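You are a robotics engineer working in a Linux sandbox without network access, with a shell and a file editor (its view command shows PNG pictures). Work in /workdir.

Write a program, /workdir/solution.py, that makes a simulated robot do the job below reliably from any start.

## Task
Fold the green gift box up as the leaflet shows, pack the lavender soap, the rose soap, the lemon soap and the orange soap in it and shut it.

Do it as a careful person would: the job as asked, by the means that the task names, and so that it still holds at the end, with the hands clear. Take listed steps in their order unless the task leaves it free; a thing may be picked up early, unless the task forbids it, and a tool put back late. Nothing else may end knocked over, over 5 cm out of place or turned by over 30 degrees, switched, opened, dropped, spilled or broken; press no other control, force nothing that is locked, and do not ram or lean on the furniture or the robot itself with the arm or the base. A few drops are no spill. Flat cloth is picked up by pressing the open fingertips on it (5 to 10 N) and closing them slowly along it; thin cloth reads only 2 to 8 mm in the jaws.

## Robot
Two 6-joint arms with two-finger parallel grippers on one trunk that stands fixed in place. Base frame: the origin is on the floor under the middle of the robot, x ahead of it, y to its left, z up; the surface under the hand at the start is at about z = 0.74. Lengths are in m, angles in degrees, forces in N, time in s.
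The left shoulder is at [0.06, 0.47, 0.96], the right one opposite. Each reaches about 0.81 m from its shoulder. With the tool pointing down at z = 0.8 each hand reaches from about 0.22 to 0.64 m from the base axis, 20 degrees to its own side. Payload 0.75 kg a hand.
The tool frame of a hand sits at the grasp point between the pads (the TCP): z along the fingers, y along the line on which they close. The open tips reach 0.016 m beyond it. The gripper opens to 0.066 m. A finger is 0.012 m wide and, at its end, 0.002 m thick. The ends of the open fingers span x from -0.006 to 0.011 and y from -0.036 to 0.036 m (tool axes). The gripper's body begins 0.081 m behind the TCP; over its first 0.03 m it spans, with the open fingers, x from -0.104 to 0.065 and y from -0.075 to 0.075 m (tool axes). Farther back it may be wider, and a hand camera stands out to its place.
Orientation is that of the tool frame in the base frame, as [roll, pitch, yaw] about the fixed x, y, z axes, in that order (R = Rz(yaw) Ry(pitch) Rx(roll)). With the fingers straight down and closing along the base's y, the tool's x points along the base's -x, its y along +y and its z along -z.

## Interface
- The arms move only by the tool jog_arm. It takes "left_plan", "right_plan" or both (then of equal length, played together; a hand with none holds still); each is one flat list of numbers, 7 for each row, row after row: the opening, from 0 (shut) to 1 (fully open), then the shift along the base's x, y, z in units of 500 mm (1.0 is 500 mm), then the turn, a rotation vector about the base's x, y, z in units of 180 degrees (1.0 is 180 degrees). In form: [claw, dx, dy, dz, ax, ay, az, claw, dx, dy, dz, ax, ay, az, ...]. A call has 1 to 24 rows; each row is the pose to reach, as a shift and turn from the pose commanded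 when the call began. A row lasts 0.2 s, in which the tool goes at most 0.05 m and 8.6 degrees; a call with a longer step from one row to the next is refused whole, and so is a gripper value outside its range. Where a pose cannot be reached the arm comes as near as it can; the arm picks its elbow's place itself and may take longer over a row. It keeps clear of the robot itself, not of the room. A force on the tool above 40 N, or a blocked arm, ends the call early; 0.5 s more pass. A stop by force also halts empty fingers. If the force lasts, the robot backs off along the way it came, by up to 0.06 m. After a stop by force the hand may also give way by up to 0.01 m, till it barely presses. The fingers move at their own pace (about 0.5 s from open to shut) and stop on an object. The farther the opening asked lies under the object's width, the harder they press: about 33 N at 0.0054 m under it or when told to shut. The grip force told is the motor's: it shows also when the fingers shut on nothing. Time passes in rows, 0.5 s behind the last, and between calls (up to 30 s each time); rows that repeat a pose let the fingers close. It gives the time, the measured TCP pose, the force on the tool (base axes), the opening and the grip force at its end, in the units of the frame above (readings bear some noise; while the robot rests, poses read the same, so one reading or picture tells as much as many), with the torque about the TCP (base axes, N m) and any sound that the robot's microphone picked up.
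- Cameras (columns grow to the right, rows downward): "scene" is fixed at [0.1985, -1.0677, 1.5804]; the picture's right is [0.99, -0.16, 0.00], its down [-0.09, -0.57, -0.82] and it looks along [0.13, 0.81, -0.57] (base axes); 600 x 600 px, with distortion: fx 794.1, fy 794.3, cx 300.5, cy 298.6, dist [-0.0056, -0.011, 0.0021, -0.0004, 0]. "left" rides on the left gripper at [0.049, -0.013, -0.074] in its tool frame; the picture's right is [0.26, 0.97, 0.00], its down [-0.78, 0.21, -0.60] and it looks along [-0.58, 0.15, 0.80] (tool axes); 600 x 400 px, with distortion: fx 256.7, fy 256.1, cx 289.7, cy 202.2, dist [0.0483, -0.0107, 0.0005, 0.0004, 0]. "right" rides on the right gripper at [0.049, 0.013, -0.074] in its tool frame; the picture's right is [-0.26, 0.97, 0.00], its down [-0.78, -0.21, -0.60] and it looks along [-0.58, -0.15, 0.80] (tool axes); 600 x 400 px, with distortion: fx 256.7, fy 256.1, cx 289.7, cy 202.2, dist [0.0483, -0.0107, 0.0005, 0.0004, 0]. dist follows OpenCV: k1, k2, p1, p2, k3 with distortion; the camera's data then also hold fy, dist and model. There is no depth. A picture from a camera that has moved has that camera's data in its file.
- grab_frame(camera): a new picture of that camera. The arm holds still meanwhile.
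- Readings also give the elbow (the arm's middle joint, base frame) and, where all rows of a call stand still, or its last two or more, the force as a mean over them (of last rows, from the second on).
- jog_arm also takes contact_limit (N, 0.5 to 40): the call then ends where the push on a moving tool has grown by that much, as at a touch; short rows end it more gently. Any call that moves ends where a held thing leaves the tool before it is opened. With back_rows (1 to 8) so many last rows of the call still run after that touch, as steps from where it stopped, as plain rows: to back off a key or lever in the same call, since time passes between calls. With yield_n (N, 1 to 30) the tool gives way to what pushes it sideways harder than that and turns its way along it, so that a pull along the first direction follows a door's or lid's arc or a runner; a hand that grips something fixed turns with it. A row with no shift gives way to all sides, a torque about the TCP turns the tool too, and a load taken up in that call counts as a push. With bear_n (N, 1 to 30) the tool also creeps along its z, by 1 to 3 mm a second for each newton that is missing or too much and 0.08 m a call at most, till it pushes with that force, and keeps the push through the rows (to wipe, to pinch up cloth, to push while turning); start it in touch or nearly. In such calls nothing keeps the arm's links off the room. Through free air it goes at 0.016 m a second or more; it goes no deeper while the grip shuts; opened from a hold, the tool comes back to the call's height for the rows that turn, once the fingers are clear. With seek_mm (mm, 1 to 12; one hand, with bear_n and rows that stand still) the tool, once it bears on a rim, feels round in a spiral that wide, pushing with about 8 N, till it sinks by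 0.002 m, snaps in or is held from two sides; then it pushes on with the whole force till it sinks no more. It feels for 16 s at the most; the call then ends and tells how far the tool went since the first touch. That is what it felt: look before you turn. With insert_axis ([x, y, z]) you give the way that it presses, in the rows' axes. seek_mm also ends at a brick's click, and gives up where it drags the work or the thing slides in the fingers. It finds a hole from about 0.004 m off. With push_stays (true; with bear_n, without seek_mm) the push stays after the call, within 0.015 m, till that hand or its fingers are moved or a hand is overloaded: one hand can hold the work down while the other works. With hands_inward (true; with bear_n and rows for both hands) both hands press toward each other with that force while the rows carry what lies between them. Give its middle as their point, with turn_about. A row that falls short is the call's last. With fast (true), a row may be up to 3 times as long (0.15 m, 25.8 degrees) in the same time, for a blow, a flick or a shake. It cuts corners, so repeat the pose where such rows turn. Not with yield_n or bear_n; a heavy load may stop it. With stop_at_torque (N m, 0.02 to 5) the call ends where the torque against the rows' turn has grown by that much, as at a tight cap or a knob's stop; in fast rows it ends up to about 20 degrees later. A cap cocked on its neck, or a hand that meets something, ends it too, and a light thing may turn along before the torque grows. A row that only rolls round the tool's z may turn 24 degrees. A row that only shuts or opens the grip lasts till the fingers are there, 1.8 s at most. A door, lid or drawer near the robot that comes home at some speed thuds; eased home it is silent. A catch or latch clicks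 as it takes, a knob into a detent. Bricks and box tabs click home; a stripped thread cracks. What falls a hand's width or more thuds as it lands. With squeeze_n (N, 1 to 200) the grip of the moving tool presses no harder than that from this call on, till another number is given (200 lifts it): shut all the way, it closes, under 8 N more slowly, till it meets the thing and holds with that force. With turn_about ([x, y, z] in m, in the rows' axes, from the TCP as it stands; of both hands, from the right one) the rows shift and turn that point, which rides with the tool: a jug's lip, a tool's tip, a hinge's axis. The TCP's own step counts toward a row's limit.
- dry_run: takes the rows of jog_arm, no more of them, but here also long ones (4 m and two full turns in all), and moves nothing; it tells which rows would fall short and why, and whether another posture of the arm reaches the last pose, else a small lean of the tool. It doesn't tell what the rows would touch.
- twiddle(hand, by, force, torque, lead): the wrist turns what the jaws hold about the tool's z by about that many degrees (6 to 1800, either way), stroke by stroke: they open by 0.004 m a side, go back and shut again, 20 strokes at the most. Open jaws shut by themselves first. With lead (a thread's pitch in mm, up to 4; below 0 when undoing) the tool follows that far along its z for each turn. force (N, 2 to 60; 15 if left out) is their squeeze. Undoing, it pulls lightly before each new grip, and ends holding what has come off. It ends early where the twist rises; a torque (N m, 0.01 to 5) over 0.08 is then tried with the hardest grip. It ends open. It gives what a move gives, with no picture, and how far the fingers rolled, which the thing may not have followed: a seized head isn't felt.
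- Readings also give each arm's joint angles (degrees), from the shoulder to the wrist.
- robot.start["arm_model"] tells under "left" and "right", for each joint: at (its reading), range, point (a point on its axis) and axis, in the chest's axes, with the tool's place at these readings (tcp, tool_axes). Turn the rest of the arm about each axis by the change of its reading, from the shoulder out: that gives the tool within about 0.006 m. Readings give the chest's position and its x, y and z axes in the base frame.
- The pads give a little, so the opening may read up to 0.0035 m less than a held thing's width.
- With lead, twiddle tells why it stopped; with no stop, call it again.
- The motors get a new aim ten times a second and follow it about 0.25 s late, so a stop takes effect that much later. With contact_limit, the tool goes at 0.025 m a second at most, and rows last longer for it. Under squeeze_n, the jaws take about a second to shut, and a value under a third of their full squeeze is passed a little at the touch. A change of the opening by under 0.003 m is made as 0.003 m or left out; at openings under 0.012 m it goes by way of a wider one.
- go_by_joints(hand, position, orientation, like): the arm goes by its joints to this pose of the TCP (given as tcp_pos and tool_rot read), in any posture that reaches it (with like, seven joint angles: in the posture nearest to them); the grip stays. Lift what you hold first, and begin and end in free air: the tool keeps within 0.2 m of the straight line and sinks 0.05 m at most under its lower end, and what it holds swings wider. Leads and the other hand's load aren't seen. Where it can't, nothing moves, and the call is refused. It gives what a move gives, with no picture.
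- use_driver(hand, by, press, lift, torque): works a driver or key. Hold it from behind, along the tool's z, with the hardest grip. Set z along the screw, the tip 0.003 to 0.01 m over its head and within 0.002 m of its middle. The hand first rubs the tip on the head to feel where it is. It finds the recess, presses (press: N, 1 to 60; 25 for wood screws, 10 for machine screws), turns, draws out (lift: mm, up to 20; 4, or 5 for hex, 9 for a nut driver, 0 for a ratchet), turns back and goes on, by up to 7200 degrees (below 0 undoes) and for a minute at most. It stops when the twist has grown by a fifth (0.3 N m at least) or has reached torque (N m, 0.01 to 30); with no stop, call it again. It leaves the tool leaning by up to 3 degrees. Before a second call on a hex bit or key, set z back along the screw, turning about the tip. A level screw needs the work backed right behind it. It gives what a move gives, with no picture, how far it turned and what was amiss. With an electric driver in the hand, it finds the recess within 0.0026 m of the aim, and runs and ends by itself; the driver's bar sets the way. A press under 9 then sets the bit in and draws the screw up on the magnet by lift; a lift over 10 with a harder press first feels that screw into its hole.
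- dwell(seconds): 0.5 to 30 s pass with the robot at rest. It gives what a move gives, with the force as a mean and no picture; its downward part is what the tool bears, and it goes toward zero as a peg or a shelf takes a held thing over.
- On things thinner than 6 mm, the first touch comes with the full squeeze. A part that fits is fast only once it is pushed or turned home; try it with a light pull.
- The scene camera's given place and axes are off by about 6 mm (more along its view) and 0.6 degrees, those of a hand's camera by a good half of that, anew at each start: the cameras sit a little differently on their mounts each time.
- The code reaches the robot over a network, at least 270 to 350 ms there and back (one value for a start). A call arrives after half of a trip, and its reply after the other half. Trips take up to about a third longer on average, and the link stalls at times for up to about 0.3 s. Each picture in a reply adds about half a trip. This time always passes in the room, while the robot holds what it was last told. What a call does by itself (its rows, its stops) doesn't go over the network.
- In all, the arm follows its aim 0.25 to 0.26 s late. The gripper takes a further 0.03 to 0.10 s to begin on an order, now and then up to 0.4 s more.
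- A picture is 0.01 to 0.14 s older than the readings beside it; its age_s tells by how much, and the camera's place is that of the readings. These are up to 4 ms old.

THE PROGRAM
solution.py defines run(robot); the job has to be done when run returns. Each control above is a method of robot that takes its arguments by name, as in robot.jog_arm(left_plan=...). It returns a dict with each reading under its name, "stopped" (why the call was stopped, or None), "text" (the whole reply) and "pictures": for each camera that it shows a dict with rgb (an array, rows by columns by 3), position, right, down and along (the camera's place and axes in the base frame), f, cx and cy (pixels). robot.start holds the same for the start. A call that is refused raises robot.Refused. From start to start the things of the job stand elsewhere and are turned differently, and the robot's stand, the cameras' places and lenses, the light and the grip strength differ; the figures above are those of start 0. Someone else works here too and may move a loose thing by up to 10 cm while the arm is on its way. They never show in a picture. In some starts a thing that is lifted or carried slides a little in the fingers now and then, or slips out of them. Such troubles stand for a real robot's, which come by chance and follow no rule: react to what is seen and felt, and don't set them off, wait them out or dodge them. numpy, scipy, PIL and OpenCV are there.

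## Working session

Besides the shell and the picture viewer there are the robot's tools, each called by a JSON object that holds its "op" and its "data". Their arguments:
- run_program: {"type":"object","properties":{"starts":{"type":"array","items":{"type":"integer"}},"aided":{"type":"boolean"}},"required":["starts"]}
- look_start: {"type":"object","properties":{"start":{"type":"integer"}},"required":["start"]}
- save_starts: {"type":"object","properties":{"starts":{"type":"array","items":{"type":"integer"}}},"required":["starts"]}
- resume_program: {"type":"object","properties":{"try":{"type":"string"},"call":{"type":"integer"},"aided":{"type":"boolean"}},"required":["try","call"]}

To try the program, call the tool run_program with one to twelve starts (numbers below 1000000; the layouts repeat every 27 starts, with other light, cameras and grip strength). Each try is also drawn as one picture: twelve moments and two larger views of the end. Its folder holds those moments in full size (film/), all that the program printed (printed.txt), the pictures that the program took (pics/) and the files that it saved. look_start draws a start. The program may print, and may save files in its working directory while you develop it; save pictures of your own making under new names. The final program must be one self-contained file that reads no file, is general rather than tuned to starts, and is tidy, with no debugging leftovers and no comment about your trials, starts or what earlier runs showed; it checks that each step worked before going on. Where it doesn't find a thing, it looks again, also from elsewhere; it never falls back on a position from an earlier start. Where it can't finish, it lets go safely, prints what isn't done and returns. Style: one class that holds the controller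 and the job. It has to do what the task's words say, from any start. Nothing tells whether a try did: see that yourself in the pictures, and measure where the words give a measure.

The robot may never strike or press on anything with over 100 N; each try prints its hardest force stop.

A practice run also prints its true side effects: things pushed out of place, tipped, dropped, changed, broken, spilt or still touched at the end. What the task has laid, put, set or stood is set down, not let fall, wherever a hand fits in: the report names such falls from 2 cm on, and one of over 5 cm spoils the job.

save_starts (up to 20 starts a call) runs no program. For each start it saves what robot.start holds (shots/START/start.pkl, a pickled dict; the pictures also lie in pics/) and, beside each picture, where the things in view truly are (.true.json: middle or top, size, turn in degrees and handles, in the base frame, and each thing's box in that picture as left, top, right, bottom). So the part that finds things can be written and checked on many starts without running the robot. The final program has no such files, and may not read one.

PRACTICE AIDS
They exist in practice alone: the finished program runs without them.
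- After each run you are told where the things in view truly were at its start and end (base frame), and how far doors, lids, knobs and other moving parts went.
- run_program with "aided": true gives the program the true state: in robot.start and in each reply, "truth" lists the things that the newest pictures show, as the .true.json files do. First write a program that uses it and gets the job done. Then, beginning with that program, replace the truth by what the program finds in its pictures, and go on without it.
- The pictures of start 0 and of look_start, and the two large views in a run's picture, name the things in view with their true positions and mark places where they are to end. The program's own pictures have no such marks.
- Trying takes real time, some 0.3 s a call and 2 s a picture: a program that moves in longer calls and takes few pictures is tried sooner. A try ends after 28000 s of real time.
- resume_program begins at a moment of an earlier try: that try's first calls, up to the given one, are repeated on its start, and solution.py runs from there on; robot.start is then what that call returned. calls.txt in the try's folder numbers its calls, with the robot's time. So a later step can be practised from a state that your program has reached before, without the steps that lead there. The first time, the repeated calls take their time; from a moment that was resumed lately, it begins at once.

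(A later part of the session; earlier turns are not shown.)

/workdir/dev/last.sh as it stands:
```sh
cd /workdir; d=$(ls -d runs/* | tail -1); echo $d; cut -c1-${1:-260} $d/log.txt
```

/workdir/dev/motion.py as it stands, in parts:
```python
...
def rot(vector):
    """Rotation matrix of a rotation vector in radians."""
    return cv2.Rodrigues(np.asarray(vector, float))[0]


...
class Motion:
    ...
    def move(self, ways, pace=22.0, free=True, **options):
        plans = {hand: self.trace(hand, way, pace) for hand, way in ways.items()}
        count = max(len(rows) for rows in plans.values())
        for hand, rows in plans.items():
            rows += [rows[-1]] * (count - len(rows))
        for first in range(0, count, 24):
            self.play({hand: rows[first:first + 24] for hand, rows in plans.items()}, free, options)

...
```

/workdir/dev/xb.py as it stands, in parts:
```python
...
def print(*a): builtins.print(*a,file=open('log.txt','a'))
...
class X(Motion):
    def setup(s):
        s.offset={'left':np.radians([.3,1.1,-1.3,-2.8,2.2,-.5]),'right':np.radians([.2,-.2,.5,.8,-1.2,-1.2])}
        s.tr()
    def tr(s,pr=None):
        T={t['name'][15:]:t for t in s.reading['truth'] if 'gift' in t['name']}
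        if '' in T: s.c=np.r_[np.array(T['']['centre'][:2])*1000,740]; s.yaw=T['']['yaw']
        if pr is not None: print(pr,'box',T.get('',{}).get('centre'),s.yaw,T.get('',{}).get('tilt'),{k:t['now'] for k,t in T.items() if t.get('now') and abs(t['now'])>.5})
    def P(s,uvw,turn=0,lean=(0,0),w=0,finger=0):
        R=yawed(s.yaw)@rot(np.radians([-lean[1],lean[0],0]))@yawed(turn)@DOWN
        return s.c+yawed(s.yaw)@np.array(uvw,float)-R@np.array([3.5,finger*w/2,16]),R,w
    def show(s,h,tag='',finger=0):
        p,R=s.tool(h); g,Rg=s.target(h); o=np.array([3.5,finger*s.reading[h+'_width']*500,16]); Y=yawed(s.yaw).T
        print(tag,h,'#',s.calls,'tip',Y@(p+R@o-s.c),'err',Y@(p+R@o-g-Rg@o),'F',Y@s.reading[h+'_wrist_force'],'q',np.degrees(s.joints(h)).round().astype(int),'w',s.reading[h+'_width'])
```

```bash
/workdir/dev/last.sh
```

```text
runs/008_start7
 left # 4 tip [-25.5  36.6   7.9] err [ 4.5 -3.4 17.9] F [-13.3   8.7  30.3] q [52 38 95 24 38 15] w 0.0496
held box [0.334, 0.003, 0.741] -23.0 0 {}
40 right # 5 tip [143.  -55.9  40.2] err [ 1.  -0.9  0.2] F [ -8.8 -13.7   1.4] q [ 35  60  46  29  94 -33] w 0.066
8 right # 6 tip [144.6 -56.    8.4] err [-0.4 -1.   0.4] F [ -8.2 -12.5   3.3] q [ 35  63  45  28  92 -35] w 0.066
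-3 right # 7 tip [144.2 -56.3   1.7] err [ 2.4 -1.3  4.5] F [ -7.7 -15.7   7.7] q [ 35  64  45  28  92 -36] w 0.0654
(135, -3) right # 8 tip [142.5 -56.5   1.8] err [ 7.5 -1.5  4.8] F [11.5 11.4  0.2] q [ 35  63  47  28  90 -36] w 0.066
    box [0.335, 0.001, 0.741] -23.0 0 {}
(131, -3) right # 9 tip [137.7 -55.7   1.5] err [ 6.7 -0.7  4.5] F [11.9 13.5 -0.3] q [ 35  63  49  29  90 -36] w 0.066
    box [0.335, 0.0, 0.741] -23.0 0 {}
(127, -3) right # 10 tip [134.6 -55.7   1.5] err [ 7.6 -0.7  4.5] F [12.3 13.6 -1.2] q [ 35  62  50  29  88 -36] w 0.066
    box [0.335, 0.0, 0.741] -23.0 0 {}
(126, 0) right # 11 tip [133.2 -58.5   1.6] err [ 7.2 -3.5  1.6] F [11.3 10.   3.1] q [ 35  61  51  29  89 -36] w 0.066
    box [0.334, 0.0, 0.741] -23.0 0 {}
(125, 4) right # 12 tip [132.7 -60.4   3.4] err [ 7.7 -5.4 -0.6] F [13.3 12.  -4.6] q [ 35  61  52  29  89 -36] w 0.066
    box [0.333, -0.001, 0.741] -24.0 0 {}
(124, 8) right # 13 tip [123.2 -56.6   6. ] err [-0.8 -1.6 -2. ] F [ 8.  13.2 -4.8] q [ 36  59  55  29  87 -36] w 0.066
    box [0.333, -0.001, 0.741] -24.0 0 {}
(120, 15) right # 14 tip [118.9 -57.6  12.8] err [-1.1 -2.6 -2.2] F [ 0.4  1.1 -3.3] q [ 36  58  56  29  87 -36] w 0.066
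    box [0.333, -0.001, 0.741] -24.0 0 {}
(110, 28) right # 15 tip [110.2 -54.4  26.9] err [ 0.2  0.6 -1.1] F [ 7.  12.3 -3.4] q [ 37  56  57  30  87 -35] w 0.066
    box [0.333, -0.001, 0.741] -24.0 0 {}
(100, 32) right # 16 tip [100.1 -55.   30.7] err [ 0.1  0.  -1.3] F [ 6.7 12.6 -4.3] q [ 38  54  59  30  87 -34] w 0.066
    box [0.333, -0.001, 0.741] -24.0 0 {}
(88, 35) right # 17 tip [ 89.4 -54.7  34. ] err [ 1.4  0.3 -1. ] F [ 6.2 12.4 -3.2] q [ 39  53  62  30  85 -34] w 0.066
    box [0.334, -0.002, 0.741] -24.0 0 {}
back box [0.334, -0.002, 0.741] -24.0 0 {}
5s box [0.334, -0.002, 0.741] -24.0 0 {}
```

```bash
cd /workdir; cat > dev/x.py <<'E'
def run(robot):
    s=X(robot); s.setup()
    s.move({'left':[s.P((-30,40,150),0,(0,15))],'right':[s.P((100,-40,120),90,(0,-20),40)]})
    for z in (40,10,-4):
        s.move({'left':[s.P((-30,40,z),0,(0,15),50)]},free=z>5)
    s.show('left'); s.tr('held')
    for L,pre,v in (((5,0),6,-30),((5,0),12,-30),((15,0),12,-30),((5,0),18,-30),((5,0),6,-100)):
        print('TRY',L,pre,v)
        for u,z in ((145,30),(145,8),(140,-3)):
            s.move({'right':[s.P((u,v,z),90,L,66,-1)]},free=z>3)
        s.show('right',z,-1)
        e=133-pre
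        s.move({'right':[s.P((e,v,-3),90,L,66,-1)]},free=False); s.show('right','pre',-1); s.tr('   ')
        s.move({'right':[s.P((e,v,10),90,L,66,-1)]},free=False); s.show('right','up',-1); s.tr('   ')
        s.move({'right':[s.P((145,v,30),90,L,66,-1)]},free=False); s.tr('back')
        T={t['name'][15:]:t for t in s.reading['truth']}
        if T['right side']['now']>8: break
E
cat dev/motion.py dev/xb.py dev/x.py > solution.py
```

```text
(no output)
```

{"op": "run_program", "data": {"starts": [7], "aided": true}}

```text
start 7: the program ran to its end; ended at 46 s after 34 calls; force stops 0; side effects: wr gift is still touched; picture: runs/009_start7/film.png
truly, at the start (base frame, m): green gift box middle [0.328, 0.01, 0.741], turned -23.0 degrees; lavender soap middle [0.302, -0.336, 0.749], turned -40.0 degrees; green gift box inside top [0.329, 0.012, 0.743], turned -23.0 degrees; rose soap middle [0.541, -0.19, 0.749], turned -144.0 degrees; lemon soap middle [0.372, -0.245, 0.749], turned -47.0 degrees; orange soap middle [0.435, -0.343, 0.749], turned -50.0 degrees; green gift box left side middle [0.227, 0.054, 0.741], turned to 0.0 degrees (shut 90.0, open 0.0); green gift box front wall middle [0.288, -0.082, 0.741], turned to -0.0 degrees (shut 90.0, open 0.0); green gift box wall top middle [0.278, -0.108, 0.741], turned to -0.0 degrees (shut 90.0, open 0.0); green gift box back wall middle [0.368, 0.103, 0.741], turned to -0.0 degrees (shut 90.0, open 0.0); green gift box inner wall middle [0.267, -0.132, 0.741], turned to 0.0 degrees (shut 90.0, open 0.0); green gift box right side middle [0.43, -0.034, 0.741], turned to 0.0 degrees (shut 90.0, open 0.0); green gift box left back ear middle [0.267, 0.146, 0.741], turned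 to 0.0 degrees (shut 90.0, open 0.0); green gift box right front ear middle [0.389, -0.128, 0.741], turned to -0.0 degrees (shut 90.0, open 0.0); green gift box right back ear middle [0.47, 0.058, 0.741], turned to 0.0 degrees (shut 90.0, open 0.0); green gift box lid middle [0.406, 0.19, 0.741], turned to 0.0 degrees (shut 90.0, open 0.0)
truly, at the end (base frame, m): green gift box middle [0.32, -0.002, 0.741], turned -31.0 degrees; lavender soap middle [0.302, -0.336, 0.749], turned -40.0 degrees; green gift box inside top [0.321, -0.001, 0.743], turned -31.0 degrees; rose soap middle [0.541, -0.19, 0.749], turned -144.0 degrees; lemon soap middle [0.372, -0.245, 0.749], turned -47.0 degrees; orange soap middle [0.435, -0.343, 0.749], turned -50.0 degrees; green gift box right front ear middle [0.361, -0.147, 0.742], turned to -0.0 degrees (shut 90.0, open 0.0); green gift box back wall middle [0.373, 0.084, 0.742], turned to 0.0 degrees (shut 90.0, open 0.0); green gift box left side middle [0.226, 0.055, 0.742], turned to 0.0 degrees (shut 90.0, open 0.0); green gift box left back ear middle [0.278, 0.141, 0.742], turned to 0.1 degrees (shut 90.0, open 0.0); green gift box right side middle [0.415, -0.06, 0.742], turned to 0.9 degrees (shut 90.0, open 0.0); green gift box front wall middle [0.268, -0.089, 0.742], turned to 0.0 degrees (shut 90.0, open 0.0); green gift box wall top middle [0.254, -0.112, 0.742], turned to -0.0 degrees (shut 90.0, open 0.0); green gift box inner wall middle [0.24, -0.135, 0.742], turned to -0.0 degrees (shut 90.0, open 0.0); green gift box right back ear middle [0.467, 0.026, 0.742], turned to 0.0 degrees (shut 90.0, open 0.0); green gift box lid middle [0.422, 0.165, 0.742], turned to -0.0 degrees (shut 90.0, open 0.0)
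truly, parts that move: green gift box left side turns from 90 (shut) to 0 (open) degrees: 0 at the start, 0 to 0 on the way, 0 at the end; green gift box front wall turns from 90 (shut) to 0 (open) degrees: -0 at the start, -0 to 0.1 on the way, 0 at the end; green gift box wall top turns from 90 (shut) to 0 (open) degrees: -0 at the start, -0 to -0 on the way, -0 at the end; green gift box back wall turns from 90 (shut) to 0 (open) degrees: -0 at the start, -0 to -0 on the way, 0 at the end; green gift box inner wall turns from 90 (shut) to 0 (open) degrees: 0 at the start, 0 to 0 on the way, -0 at the end; green gift box right side turns from 90 (shut) to 0 (open) degrees: 0 at the start, 0 to 9.9 on the way, 0.9 at the end; green gift box left back ear turns from 90 (shut) to 0 (open) degrees: 0 at the start, 0 to 0.1 on the way, 0.1 at the end; green gift box right front ear turns from 90 (shut) to 0 (open) degrees: -0 at the start, -0 to 10.9 on the way, -0 at the end
```

```bash
/workdir/dev/last.sh
```

```text
runs/009_start7
 left # 4 tip [-27.8  38.    8.3] err [ 2.2 -2.  12.3] F [-11.    7.1  22.8] q [52 38 95 24 39 15] w 0.0496
held box [0.332, 0.005, 0.741] -23.0 0 {}
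TRY (5, 0) 6 -30
-3 right # 7 tip [143.4 -30.9   0.2] err [ 3.6 -0.9  3.2] F [ 4.9  6.5 15. ] q [ 46  55  60   4  68 -21] w 0.0656
pre right # 8 tip [136.2 -31.9   0.9] err [ 9.2 -1.9  3.9] F [ 8.5 13.5 -0.5] q [ 47  54  62   4  66 -20] w 0.066
    box [0.333, 0.004, 0.741] -23.0 0 {}
up right # 9 tip [133.3 -35.    6.1] err [ 6.3 -5.  -3.9] F [ 3.8  0.7 -5.7] q [ 47  53  62   4  68 -20] w 0.066
    box [0.331, 0.003, 0.741] -24.0 0 {'right side': 5.5}
back box [0.331, 0.003, 0.741] -24.0 0 {'right side': 0.6}
TRY (5, 0) 12 -30
-3 right # 13 tip [143.1 -29.3   0.3] err [3.1 0.7 3.3] F [-0.2 -5.7  9.9] q [ 46  54  62   4  66 -20] w 0.066
pre right # 14 tip [135.1 -33.2   0.6] err [14.1 -3.2  3.6] F [12.3 12.8 -0.9] q [ 47  53  64   4  65 -19] w 0.066
    box [0.331, 0.002, 0.741] -24.0 0 {'right side': 0.6}
up right # 15 tip [131.2 -38.6   3.5] err [10.2 -8.6 -6.5] F [ 9.2  7.1 -5.4] q [ 47  52  65   4  66 -18] w 0.066
    box [0.328, 0.0, 0.741] -26.0 0 {'right side': 4.4}
back box [0.327, 0.0, 0.741] -27.0 0 {}
TRY (15, 0) 12 -30
-3 right # 19 tip [143.6 -32.6   0.3] err [ 4.1 -2.6  3.2] F [ 2.7 -2.  17.3] q [ 42  54  62  14  71 -24] w 0.065
pre right # 20 tip [134.9 -30.4   1. ] err [13.9 -0.4  4. ] F [10.8 10.7 -0.9] q [ 43  53  64  14  69 -23] w 0.066
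    box [0.327, 0.0, 0.741] -27.0 0 {}
up right # 21 tip [132.4 -34.5   5.4] err [11.4 -4.5 -4.6] F [ 8.8  7.5 -5.9] q [ 44  52  64  14  70 -23] w 0.066
    box [0.325, -0.001, 0.742] -28.0 0 {'right side': 6.0}
back box [0.325, -0.001, 0.741] -28.0 0 {}
TRY (5, 0) 18 -30
-3 right # 25 tip [141.8 -32.1   0.4] err [ 1.9 -2.1  3.3] F [ 2.8  2.  11.1] q [ 46  51  68   4  64 -16] w 0.0658
pre right # 26 tip [133.2 -34.1   0.8] err [18.2 -4.1  3.8] F [11.3  9.9 -4.3] q [ 48  49  71   4  61 -14] w 0.066
    box [0.324, -0.002, 0.741] -29.0 0 {}
up right # 27 tip [131.3 -34.3   9. ] err [16.3 -4.3 -1. ] F [10.5 10.2 -6.3] q [ 48  48  72   4  63 -13] w 0.066
    box [0.322, -0.002, 0.742] -30.0 0 {'right side': 9.9}
back box [0.321, -0.002, 0.741] -31.0 0 {}
TRY (5, 0) 6 -100
-3 right # 31 tip [ 142.5 -101.7    0.6] err [ 2.5 -1.7  3.6] F [ 1.  -2.6  8.1] q [ 45  38  94   5  50 -16] w 0.066
pre right # 32 tip [ 142.6 -101.5    0.5] err [15.6 -1.5  3.5] F [10.8  4.4 13.4] q [ 45  38  95   4  49 -15] w 0.066
    box [0.321, -0.002, 0.741] -31.0 0 {}
up right # 33 tip [ 132.1 -103.3   10.1] err [ 5.1 -3.3  0.1] F [ 6.4  6.6 -6. ] q [ 46  36  96   5  50 -15] w 0.066
    box [0.32, -0.002, 0.741] -31.0 0 {'right front ear': 10.9, 'right side': 3.7}
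back box [0.32, -0.002, 0.741] -31.0 0 {'right side': 0.9}
```

```bash
cd /workdir; cat > dev/x.py <<'E'
def run(robot):
    s=X(robot); s.setup()
    s.move({'left':[s.P((-30,40,150),0,(0,15))],'right':[s.P((100,-40,120),90,(0,-20),40)]})
    for z in (40,10,-2):
        s.move({'left':[s.P((-45,40,z),0,(0,15),50)]},free=z>5)
    s.show('left'); s.tr('held')
    L=(6,0); v=-10
    R=lambda u,z:s.P((u,v,z),90,L,66,-1)
    for u,z in ((145,30),(145,8),(139,0)):
        s.move({'right':[R(u,z)]},free=z>3)
    s.show('right',z,-1)
    for u,z in ((125,-1),(124,10),(121,20),(114,28),(105,30),(95,30),(86,30)):
        s.move({'right':[R(u,z)]},free=False); s.show('right',(u,z),-1); s.tr('   ')
    for a in (90,105,120,135,150):
        s.move({'right':[R(86.5+32*np.cos(np.radians(b)),1.5+32*np.sin(np.radians(b))) for b in range(60,a+1,15)]},free=False); s.show('right',a,-1); s.tr('   ')
        s.move({'right':[R(86.5+32*np.cos(np.radians(b)),1.5+32*np.sin(np.radians(b))) for b in range(a,74,-15)]+[R(135,25)]},free=False); s.tr('back')
        s.reading=robot.dwell(seconds=5); s.tr('5s')
    s.reading=robot.dwell(seconds=30); s.tr('30s')
E
cat dev/motion.py dev/xb.py dev/x.py > solution.py
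```

```text
(no output)
```

{"op": "run_program", "data": {"starts": [7], "aided": true}}

```text
start 7: the program ran to its end; ended at 102 s after 30 calls; force stops 0; side effects: wr gift is still touched; picture: runs/010_start7/film.png
truly, at the start (base frame, m): green gift box middle [0.328, 0.01, 0.741], turned -23.0 degrees; lavender soap middle [0.302, -0.336, 0.749], turned -40.0 degrees; green gift box inside top [0.329, 0.012, 0.743], turned -23.0 degrees; rose soap middle [0.541, -0.19, 0.749], turned -144.0 degrees; lemon soap middle [0.372, -0.245, 0.749], turned -47.0 degrees; orange soap middle [0.435, -0.343, 0.749], turned -50.0 degrees; green gift box left side middle [0.227, 0.054, 0.741], turned to 0.0 degrees (shut 90.0, open 0.0); green gift box front wall middle [0.288, -0.082, 0.741], turned to -0.0 degrees (shut 90.0, open 0.0); green gift box wall top middle [0.278, -0.108, 0.741], turned to -0.0 degrees (shut 90.0, open 0.0); green gift box back wall middle [0.368, 0.103, 0.741], turned to -0.0 degrees (shut 90.0, open 0.0); green gift box inner wall middle [0.267, -0.132, 0.741], turned to 0.0 degrees (shut 90.0, open 0.0); green gift box right side middle [0.43, -0.034, 0.741], turned to 0.0 degrees (shut 90.0, open 0.0); green gift box left back ear middle [0.267, 0.146, 0.741], turned to 0.0 degrees (shut 90.0, open 0.0); green gift box right front ear middle [0.389, -0.128, 0.741], turned to -0.0 degrees (shut 90.0, open 0.0); green gift box right back ear middle [0.47, 0.058, 0.741], turned to 0.0 degrees (shut 90.0, open 0.0); green gift box lid middle [0.406, 0.19, 0.741], turned to 0.0 degrees (shut 90.0, open 0.0)
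truly, at the end (base frame, m): green gift box middle [0.33, 0.002, 0.741], turned -24.0 degrees; lavender soap middle [0.302, -0.336, 0.749], turned -40.0 degrees; green gift box inside top [0.331, 0.003, 0.743], turned -24.0 degrees; rose soap middle [0.541, -0.19, 0.749], turned -144.0 degrees; lemon soap middle [0.372, -0.245, 0.749], turned -47.0 degrees; orange soap middle [0.435, -0.343, 0.749], turned -50.0 degrees; green gift box right side middle [0.431, -0.044, 0.742], turned to 0.4 degrees (shut 90.0, open 0.0); green gift box back wall middle [0.372, 0.094, 0.742], turned to 0.0 degrees (shut 90.0, open 0.0); green gift box left side middle [0.23, 0.048, 0.742], turned to 0.0 degrees (shut 90.0, open 0.0); green gift box left back ear middle [0.271, 0.139, 0.742], turned to 0.0 degrees (shut 90.0, open 0.0); green gift box right front ear middle [0.389, -0.137, 0.742], turned to -0.0 degrees (shut 90.0, open 0.0); green gift box right back ear middle [0.472, 0.047, 0.742], turned to 0.0 degrees (shut 90.0, open 0.0); green gift box front wall middle [0.289, -0.09, 0.742], turned to -0.0 degrees (shut 90.0, open 0.0); green gift box lid middle [0.412, 0.18, 0.742], turned to -0.0 degrees (shut 90.0, open 0.0); green gift box wall top middle [0.277, -0.115, 0.742], turned to -0.0 degrees (shut 90.0, open 0.0); green gift box left lid wing middle [0.322, 0.225, 0.742], turned to 0.0 degrees (shut 90.0, open 0.0)
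truly, parts that move: green gift box left side turns from 90 (shut) to 0 (open) degrees: 0 at the start, 0 to 0 on the way, 0 at the end; green gift box front wall turns from 90 (shut) to 0 (open) degrees: -0 at the start, -0 to -0 on the way, -0 at the end; green gift box wall top turns from 90 (shut) to 0 (open) degrees: -0 at the start, -0 to -0 on the way, -0 at the end; green gift box back wall turns from 90 (shut) to 0 (open) degrees: -0 at the start, -0 to 0.1 on the way, 0 at the end; green gift box inner wall turns from 90 (shut) to 0 (open) degrees: 0 at the start, 0 to 0 on the way, -0 at the end; green gift box right side turns from 90 (shut) to 0 (open) degrees: 0 at the start, 0 to 6.3 on the way, 0.4 at the end; green gift box left back ear turns from 90 (shut) to 0 (open) degrees: 0 at the start, 0 to 0 on the way, 0 at the end; green gift box right front ear turns from 90 (shut) to 0 (open) degrees: -0 at the start, -0 to -0 on the way, -0 at the end
```

```bash
/workdir/dev/last.sh
```

```text
runs/010_start7
 left # 4 tip [-43.7  38.4   7.9] err [ 1.3 -1.6  9.9] F [-9.9  7.3 21.3] q [53 36 98 24 37 15] w 0.0498
held box [0.329, 0.009, 0.741] -23.0 0 {}
0 right # 7 tip [141.4 -12.4   0.8] err [ 2.5 -2.4  0.8] F [ 4.6 10.4 10.8] q [ 47  60  50   5  74 -20] w 0.0658
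(125, -1) right # 8 tip [136.6 -14.5   0.6] err [11.6 -4.5  1.6] F [ 9.8 13.7 -1.2] q [ 48  58  53   5  72 -20] w 0.066
    box [0.33, 0.007, 0.741] -23.0 0 {}
(124, 10) right # 9 tip [134.  -15.3   5.5] err [10.  -5.3 -4.5] F [ 7.6  8.1 -5.8] q [ 48  58  53   5  73 -19] w 0.066
    box [0.329, 0.006, 0.741] -24.0 0 {'right side': 6.3}
(121, 20) right # 10 tip [119.2 -15.4  15.8] err [-1.8 -5.4 -4.2] F [ 4.7 15.  -2.6] q [ 49  55  56   5  73 -18] w 0.066
    box [0.328, 0.006, 0.741] -24.0 0 {}
(114, 28) right # 11 tip [114.4 -14.2  24.1] err [ 0.4 -4.2 -3.9] F [ 4.4 13.7 -3.6] q [ 50  54  56   5  73 -17] w 0.066
    box [0.328, 0.006, 0.741] -24.0 0 {}
(105, 30) right # 12 tip [105.9 -15.4  26. ] err [ 0.9 -5.4 -4. ] F [ 3.9 15.  -4. ] q [ 50  53  58   5  73 -16] w 0.066
    box [0.328, 0.005, 0.741] -24.0 0 {}
(95, 30) right # 13 tip [ 96.7 -14.5  27. ] err [ 1.7 -4.5 -3. ] F [ 4.5 14.5 -2.1] q [ 51  53  59   5  72 -15] w 0.066
    box [0.328, 0.005, 0.741] -24.0 0 {}
(86, 30) right # 14 tip [ 89.2 -13.8  29.3] err [ 3.2 -3.8 -0.7] F [ 5.9 14.2 -2.2] q [ 52  52  60   5  71 -14] w 0.066
    box [0.328, 0.005, 0.741] -24.0 0 {}
90 right # 15 tip [ 87.9 -14.6  29.7] err [ 1.4 -4.6 -3.8] F [ 4.2 14.6 -2.9] q [ 52  52  60   6  71 -14] w 0.066
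    box [0.328, 0.005, 0.741] -24.0 0 {}
back box [0.329, 0.005, 0.741] -24.0 0 {}
5s box [0.329, 0.004, 0.741] -24.0 0 {}
105 right # 17 tip [ 83.3 -13.6  31.2] err [ 5.  -3.6 -1.2] F [ 6.7 14.6 -2.3] q [ 53  51  60   5  71 -13] w 0.066
    box [0.329, 0.004, 0.741] -24.0 0 {}
back box [0.329, 0.004, 0.741] -24.0 0 {}
5s box [0.329, 0.004, 0.741] -24.0 0 {}
120 right # 19 tip [ 81.5 -13.5  31.6] err [11.  -3.5  2.4] F [ 8.7 12.3  0.7] q [ 53  51  61   5  70 -13] w 0.066
    box [0.33, 0.003, 0.741] -24.0 0 {}
back box [0.33, 0.003, 0.741] -24.0 0 {}
5s box [0.33, 0.003, 0.741] -24.0 0 {}
135 right # 21 tip [ 80.6 -12.2  29.7] err [16.7 -2.2  5.5] F [10.1 10.7  7.3] q [ 53  51  62   5  69 -12] w 0.066
    box [0.33, 0.003, 0.741] -24.0 0 {}
back box [0.33, 0.003, 0.741] -24.0 0 {}
5s box [0.33, 0.003, 0.741] -24.0 0 {}
150 right # 23 tip [81.1 -9.4 27.8] err [22.3  0.6 10.3] F [12.   3.6 14.8] q [ 53  51  62   6  67 -12] w 0.066
    box [0.33, 0.003, 0.741] -24.0 0 {}
back box [0.33, 0.003, 0.741] -24.0 0 {}
5s box [0.33, 0.002, 0.741] -24.0 0 {}
30s box [0.33, 0.002, 0.741] -24.0 0 {}
```

```bash
cd /workdir; cat >> dev/xb.py <<'E'
def warm(s,a,b):
    for k in range(4):
        d=np.array([15,15,-20.])*(-1)**k*-1
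        s.move({'left':[(a[0]+d*[1,-1,1],rot(np.ones(3)*.04*(-1)**k)@a[1],a[2])],'right':[(b[0]+d,rot(np.ones(3)*.04*(-1)**k)@b[1],b[2])]})
    print(np.degrees(s.band['left']).round(2).tolist(),np.degrees(s.band['right']).round(2).tolist())
def ang(s,n): return {t['name'][15:]:t for t in s.reading['truth']}[n]['now']
E
cat > dev/x.py <<'E'
def run(robot):
    s=X(robot); s.setup()
    H=lambda u,z:s.P((u,5,z),0,(-18,18),50)
    L=(6,0); v=-10
    R=lambda u,z:s.P((u,v,z),90,L,66,-1)
    warm(s,H(-70,100),R(145,100))
    for z in (40,14,0):
        s.move({'left':[H(-65,z)]},free=z>5)
    s.show('left'); s.tr('held')
    for u,z in ((145,30),(143,8),(138,0)):
        s.move({'right':[R(u,z)]},free=z>3)
    s.show('right',z,-1)
    s.move({'right':[R(125,-1)]},free=False); s.show('right','',-1); s.tr('   '); s.tr=lambda t,c=s.c,y=s.yaw,f=s.tr:(f(t),setattr(s,'c',c),setattr(s,'yaw',y))
    for u,z,hu in ((110,-1,-50),(110,6,-50),(110,12,-50),(108,18,-50),(105,24,-50),(100,28,-52),(95,30,-56),(86,30,-62)):
        s.move({'right':[R(u,z)],'left':[H(hu,0)]},free=False); s.show('right',(u,z),-1);  s.show('left'); s.tr('   ')
    if ang(s,'right side')<20: return
    for a in (90,105,120,135,150):
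        s.move({'right':[R(86.5+32*np.cos(np.radians(b)),1.5+32*np.sin(np.radians(b))) for b in range(75,a+1,15)]},free=False); s.show('right',a,-1); s.tr('   ')
        s.move({'right':[R(86.5+32*np.cos(np.radians(b)),1.5+32*np.sin(np.radians(b))) for b in range(a,74,-15)]+[R(135,25)]},free=False); s.tr('back')
        s.reading=robot.dwell(seconds=5); s.tr('5s')
    s.reading=robot.dwell(seconds=30); s.tr('30s')
E
cat dev/motion.py dev/xb.py dev/x.py > solution.py
```

```text
(no output)
```

{"op": "run_program", "data": {"starts": [7], "aided": true}}

```text
start 7: the program ran to its end; ended at 27 s after 19 calls; force stops 0; side effects: wr gift is still touched; picture: runs/011_start7/film.png
truly, at the start (base frame, m): green gift box middle [0.328, 0.01, 0.741], turned -23.0 degrees; lavender soap middle [0.302, -0.336, 0.749], turned -40.0 degrees; green gift box inside top [0.329, 0.012, 0.743], turned -23.0 degrees; rose soap middle [0.541, -0.19, 0.749], turned -144.0 degrees; lemon soap middle [0.372, -0.245, 0.749], turned -47.0 degrees; orange soap middle [0.435, -0.343, 0.749], turned -50.0 degrees; green gift box left side middle [0.227, 0.054, 0.741], turned to 0.0 degrees (shut 90.0, open 0.0); green gift box front wall middle [0.288, -0.082, 0.741], turned to -0.0 degrees (shut 90.0, open 0.0); green gift box wall top middle [0.278, -0.108, 0.741], turned to -0.0 degrees (shut 90.0, open 0.0); green gift box back wall middle [0.368, 0.103, 0.741], turned to -0.0 degrees (shut 90.0, open 0.0); green gift box inner wall middle [0.267, -0.132, 0.741], turned to 0.0 degrees (shut 90.0, open 0.0); green gift box right side middle [0.43, -0.034, 0.741], turned to 0.0 degrees (shut 90.0, open 0.0); green gift box left back ear middle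 [0.267, 0.146, 0.741], turned to 0.0 degrees (shut 90.0, open 0.0); green gift box right front ear middle [0.389, -0.128, 0.741], turned to -0.0 degrees (shut 90.0, open 0.0); green gift box right back ear middle [0.47, 0.058, 0.741], turned to 0.0 degrees (shut 90.0, open 0.0); green gift box lid middle [0.406, 0.19, 0.741], turned to 0.0 degrees (shut 90.0, open 0.0)
truly, at the end (base frame, m): green gift box middle [0.33, 0.002, 0.741], turned -25.0 degrees; lavender soap middle [0.302, -0.336, 0.749], turned -40.0 degrees; green gift box inside top [0.331, 0.003, 0.743], turned -25.0 degrees; rose soap middle [0.541, -0.19, 0.749], turned -144.0 degrees; lemon soap middle [0.372, -0.245, 0.749], turned -47.0 degrees; orange soap middle [0.435, -0.343, 0.749], turned -50.0 degrees; green gift box left side middle [0.229, 0.048, 0.742], turned to 0.0 degrees (shut 90.0, open 0.0); green gift box right side middle [0.43, -0.044, 0.744], turned to 5.3 degrees (shut 90.0, open 0.0); green gift box back wall middle [0.372, 0.093, 0.742], turned to 0.0 degrees (shut 90.0, open 0.0); green gift box left back ear middle [0.271, 0.139, 0.742], turned to 0.1 degrees (shut 90.0, open 0.0); green gift box front wall middle [0.288, -0.09, 0.742], turned to 0.1 degrees (shut 90.0, open 0.0); green gift box right front ear middle [0.387, -0.137, 0.744], turned to -0.0 degrees (shut 90.0, open 0.0); green gift box right back ear middle [0.472, 0.047, 0.744], turned to 0.0 degrees (shut 90.0, open 0.0); green gift box wall top middle [0.276, -0.115, 0.742], turned to -0.0 degrees (shut 90.0, open 0.0); green gift box inner wall middle [0.265, -0.139, 0.742], turned to -0.0 degrees (shut 90.0, open 0.0); green gift box lid middle [0.412, 0.18, 0.742], turned to -0.0 degrees (shut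 90.0, open 0.0)
truly, parts that move: green gift box left side turns from 90 (shut) to 0 (open) degrees: 0 at the start, 0 to 0 on the way, 0 at the end; green gift box front wall turns from 90 (shut) to 0 (open) degrees: -0 at the start, -0 to 0.1 on the way, 0.1 at the end; green gift box wall top turns from 90 (shut) to 0 (open) degrees: -0 at the start, -0 to -0 on the way, -0 at the end; green gift box back wall turns from 90 (shut) to 0 (open) degrees: -0 at the start, -0 to -0 on the way, 0 at the end; green gift box inner wall turns from 90 (shut) to 0 (open) degrees: 0 at the start, 0 to 0 on the way, -0 at the end; green gift box right side turns from 90 (shut) to 0 (open) degrees: 0 at the start, 0 to 22.8 on the way, 5.3 at the end; green gift box left back ear turns from 90 (shut) to 0 (open) degrees: 0 at the start, 0 to 0.1 on the way, 0.1 at the end; green gift box right front ear turns from 90 (shut) to 0 (open) degrees: -0 at the start, -0 to -0 on the way, -0 at the end
```

```bash
/workdir/dev/last.sh
```

```text
runs/011_start7
[0.16, 1.17, 0.58, 0.0, 0.24, 0.0] [0.16, 1.52, 0.67, 0.23, 0.54, 0.3]
 left # 7 tip [-61.5   0.3  11.2] err [ 3.5 -4.7 11.2] F [-10.4   8.1  19.2] q [ 62  31 112  17   8  27] w 0.0488
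held box [0.331, 0.004, 0.741] -23.0 0 {}
0 right # 10 tip [138.9 -11.1   0.4] err [ 1.  -1.1  0.4] F [ 4.8  6.5 12.8] q [ 47  59  51   5  73 -20] w 0.0658
 right # 11 tip [135.7 -11.5   1.1] err [10.7 -1.5  2.1] F [11.2 14.1 -4.8] q [ 47  58  53   5  71 -20] w 0.066
    box [0.332, 0.003, 0.741] -23.0 0 {'right side': 0.9}
(110, -1) right # 12 tip [134.  -15.8   3.4] err [24.  -5.8  4.4] F [16.4 13.3 -4.5] q [ 48  56  56   4  69 -18] w 0.066
 left # 12 tip [-52.3  -3.2  11.3] err [-2.3 -8.2 11.3] F [-17.1   8.9  21.2] q [ 62  33 108  17  12  27] w 0.0488
    box [0.331, 0.0, 0.741] -24.0 0 {'right side': 3.2}
(110, 6) right # 13 tip [133.5 -17.1   9.7] err [23.5 -7.1  3.7] F [10.9 -1.1 -5.4] q [ 48  56  56   4  70 -18] w 0.066
 left # 13 tip [-51.4  -3.8  11.4] err [-1.4 -8.8 11.4] F [-17.6   8.3  21.6] q [ 62  33 108  16  12  28] w 0.0488
    box [0.33, 0.0, 0.741] -24.0 0 {'right side': 11.4}
(110, 12) right # 14 tip [132.6 -17.5  13.2] err [22.6 -7.5  1.2] F [11.6  0.7 -6.1] q [ 48  56  56   4  71 -18] w 0.066
 left # 14 tip [-49.7  -4.4  11.6] err [ 0.3 -9.4 11.6] F [-14.4   6.   21. ] q [ 62  33 108  16  11  27] w 0.0488
    box [0.33, -0.001, 0.741] -24.0 0 {'right side': 15.7}
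(108, 18) right # 15 tip [130.5 -17.4  19. ] err [22.5 -7.4  1. ] F [ 9.2 -3.4 -5.6] q [ 48  55  56   4  72 -18] w 0.066
 left # 15 tip [-49.7  -4.3  11. ] err [ 0.3 -9.3 11. ] F [-11.4   3.8  19.9] q [ 62  33 108  18  11  25] w 0.0488
    box [0.33, -0.001, 0.741] -25.0 0 {'right side': 22.8}
(105, 24) right # 16 tip [103.8  -8.8  28.5] err [-1.2  1.2  4.5] F [ 4.7 11.1 -3.4] q [ 50  54  56   5  72 -17] w 0.066
 left # 16 tip [-49.3  -3.2  10.7] err [ 0.7 -8.2 10.7] F [-8.3  1.1 15. ] q [ 62  33 108  16  11  28] w 0.0476
    box [0.331, 0.0, 0.741] -25.0 0 {'right side': 5.3}
(100, 28) right # 17 tip [100.  -10.1  31.4] err [ 0.  -0.1  3.4] F [ 3.9 13.2 -4.3] q [ 51  53  57   5  72 -17] w 0.066
 left # 17 tip [-48.7  -3.6  11. ] err [ 3.3 -8.6 11. ] F [-0.6 -4.  19.2] q [ 62  33 108  16  11  28] w 0.0478
    box [0.331, 0.0, 0.741] -25.0 0 {'right side': 5.3}
(95, 30) right # 18 tip [95.1 -9.9 33.3] err [0.1 0.1 3.3] F [ 4.1 14.9 -3.2] q [ 51  53  57   5  72 -16] w 0.066
 left # 18 tip [-48.6  -2.9  10.9] err [ 7.4 -7.9 10.9] F [ 5.1 -7.3 15. ] q [ 62  33 108  16  10  27] w 0.0476
    box [0.331, 0.0, 0.741] -25.0 0 {'right side': 5.3}
(86, 30) right # 19 tip [86.2 -9.  32.7] err [0.2 1.  2.7] F [ 4.1 14.8 -2.3] q [ 52  52  59   5  71 -16] w 0.066
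 left # 19 tip [-51.5  -1.7  10.8] err [10.5 -6.7 10.8] F [11.4 -6.1 11.9] q [ 62  32 109  16   9  27] w 0.048
    box [0.33, 0.002, 0.741] -25.0 0 {'right side': 5.3}
```

```bash
cd /workdir; ls dev runs | head -100; cat dev/motion.py
```

```text
dev:
P.npy
a1.py
a2.py
a3.py
ba.py
base.py
cal.json
e1.py
e2.py
e3.py
e4.py
flat.py
half.json
kin.py
last.sh
m0.png
m1.png
m2.png
motion.py
sum.py
true_pose.json
util.py
v.png
x.py
x1.py
xb.py

runs:
003_start24
004_start0
004_start4
004_start7
005_start0
006_start7
007_start7
008_start7
009_start7
010_start7
011_start7
import cv2
import numpy as np
from scipy import ndimage
from scipy.spatial.transform import Rotation

HANDS = ("left", "right")
JOINTS = [0, 1, 3, 4, 5, 6]
TABLE = 740.0
OPEN = 66.0
DOWN = np.diag([-1.0, 1.0, -1.0])


def rot(vector):
    """Rotation matrix of a rotation vector in radians."""
    return cv2.Rodrigues(np.asarray(vector, float))[0]


def log(matrix):
    """Rotation vector, in radians, of a rotation matrix."""
    return Rotation.from_matrix(matrix).as_rotvec()


def yawed(degrees):
    return rot([0, 0, np.radians(degrees)])


class Motion:
    def __init__(self, robot):
        self.robot = robot
        self.reading = robot.start
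        self.chain, self.aim, self.band, self.band_cov, self.push = {}, {}, {}, {}, {}
        self.opening, self.goal = {}, {}
        for hand in HANDS:
            model = robot.start["arm_model"][hand]
            chest = np.array([0, 0, 960.0])
            axes = np.array(model["axis"])[JOINTS]
            self.chain[hand] = dict(
                zero=np.radians(np.array(model["at"])[JOINTS]),
                points=np.array(model["point"])[JOINTS] * 1000 + chest,
                axes=axes / np.linalg.norm(axes, axis=1)[:, None],
                tcp=np.array(model["tcp"]) * 1000 + chest,
                frame=rot(log(np.array(model["tool_axes"]).T)),
                limits=np.radians(np.array(model["range"])[JOINTS]))
            self.band[hand] = np.radians([0.2, 1.25, 0.5, 0.25, 0.3, 0.2])
            self.band_cov[hand] = np.array([np.diag([1.0, 0.15 ** 2])] * 6)
            self.aim[hand] = self.joints(hand)
            self.goal[hand] = self.joints(hand)
            self.push[hand] = np.zeros(6)
            self.opening[hand] = robot.start[hand + "_width"] * 1000
        self.offset = {hand: np.zeros(6) for hand in HANDS}
        self.calls = 0

    # ---- kinematics
    def forward(self, hand, q):
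        """TCP, tool axes and Jacobian of an arm at the joint angles q."""
        chain = self.chain[hand]
        frame, shift, axes, points = np.eye(3), np.zeros(3), [], []
        for axis, point, angle in zip(chain["axes"], chain["points"], q - chain["zero"]):
            axes.append(frame @ axis)
            points.append(frame @ point + shift)
            turn = rot(axis * angle)
            shift = shift + frame @ (point - turn @ point)
            frame = frame @ turn
        tcp = frame @ chain["tcp"] + shift
        axes = np.array(axes)
        return tcp, frame @ chain["frame"], np.vstack([np.cross(axes, tcp - points).T, axes.T])

    def inverse(self, hand, tcp, frame, q):
        """Joint angles near q that give a pose, or None."""
        limits = self.chain[hand]["limits"]
        weight = np.array([1, 1, 1, 200, 200, 200.0])
        for _ in range(40):
            at, axes, jacobian = self.forward(hand, q)
            error = np.r_[tcp - at, log(frame @ axes.T)] * weight
            if np.abs(error).max() < 0.01:
                return q
            jacobian = jacobian * weight[:, None]
            step = np.linalg.solve(jacobian.T @ jacobian + np.eye(6), jacobian.T @ error)
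            q = np.clip(q + step * min(1, 0.3 / np.abs(step).max()), *limits.T)
        return None

    def joints(self, hand):
        return np.radians(np.array(self.reading[hand + "_joint angles"])[JOINTS])

    def tool(self, hand):
        """Where a hand truly is: TCP and axes."""
        return self.forward(hand, self.joints(hand) + self.offset[hand])[:2]

    def target(self, hand):
        return self.forward(hand, self.goal[hand] + self.offset[hand])[:2]

    def trace(self, hand, way, pace):
        """Joint readings and openings, row by row, along straight legs through the given poses."""
        q, opening, rows = self.goal[hand] + self.offset[hand], self.opening[hand], []
        tcp, frame, _ = self.forward(hand, q)
        for to, axes, width in way:
            turn = log(axes @ frame.T)
            count = int(np.ceil(max(np.linalg.norm(to - tcp) / pace, np.degrees(np.linalg.norm(turn)) / min(6, pace / 3), 1e-3)))
            for k in np.arange(1, count + 1) / count:
                q = self.inverse(hand, tcp + k * (to - tcp), rot(k * turn) @ frame, q)
                if q is None:
                    raise RuntimeError(f"the {hand} hand does not reach {to.round()}")
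                rows.append((q - self.offset[hand], opening + k * (width - opening)))
            tcp, frame, opening = to, axes, width
        return rows

    def move(self, ways, pace=22.0, free=True, **options):
        plans = {hand: self.trace(hand, way, pace) for hand, way in ways.items()}
        count = max(len(rows) for rows in plans.values())
        for hand, rows in plans.items():
            rows += [rows[-1]] * (count - len(rows))
        for first in range(0, count, 24):
            self.play({hand: rows[first:first + 24] for hand, rows in plans.items()}, free, options)

    def play(self, plans, free, options):
        arguments, before, expected = {}, {}, {}
        for hand, rows in plans.items():
            tcp, frame, _ = self.forward(hand, self.aim[hand])
            before[hand] = q = self.joints(hand)
            band, flat = self.band[hand], []
            for goal, opening in rows:
                self.push[hand] = np.clip(self.push[hand] + (goal - q if goal is rows[0][0] else goal - self.goal[hand]) / np.radians(0.15), -1, 1)
                self.goal[hand], self.opening[hand] = goal, opening
                self.aim[hand] = goal + band * self.push[hand]
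                to, axes, _ = self.forward(hand, self.aim[hand])
                flat += [opening / OPEN, *((to - tcp) / 500), *(log(axes @ frame.T) / np.pi)]
            arguments[hand + "_plan"] = [float(v) for v in flat]
        self.reading = self.robot.jog_arm(**arguments, **options)
        self.calls += 1
        if self.reading["stopped"] or "short" in self.reading["text"]:
            print("STOP", [l for l in self.reading["text"].split("\n") if not l.startswith(("left_", "right_", "chest"))])
        for hand in plans:
            q = self.joints(hand)
            if not free:
                continue
            for j in range(6):
                sign = self.push[hand][j]
                cov = self.band_cov[hand][j] + np.diag([0.08 ** 2, 0.01 ** 2])
                if abs(sign) == 1:
                    h = np.array([1, -sign])
                    gain = cov @ h / (h @ cov @ h + 0.15 ** 2)
                    change = gain * (q[j] - self.goal[hand][j])
                    self.aim[hand][j] += change[0]
                    self.band[hand][j] = max(0, self.band[hand][j] + change[1])
                    cov = cov - np.outer(gain, h @ cov)
                self.band_cov[hand][j] = cov
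```

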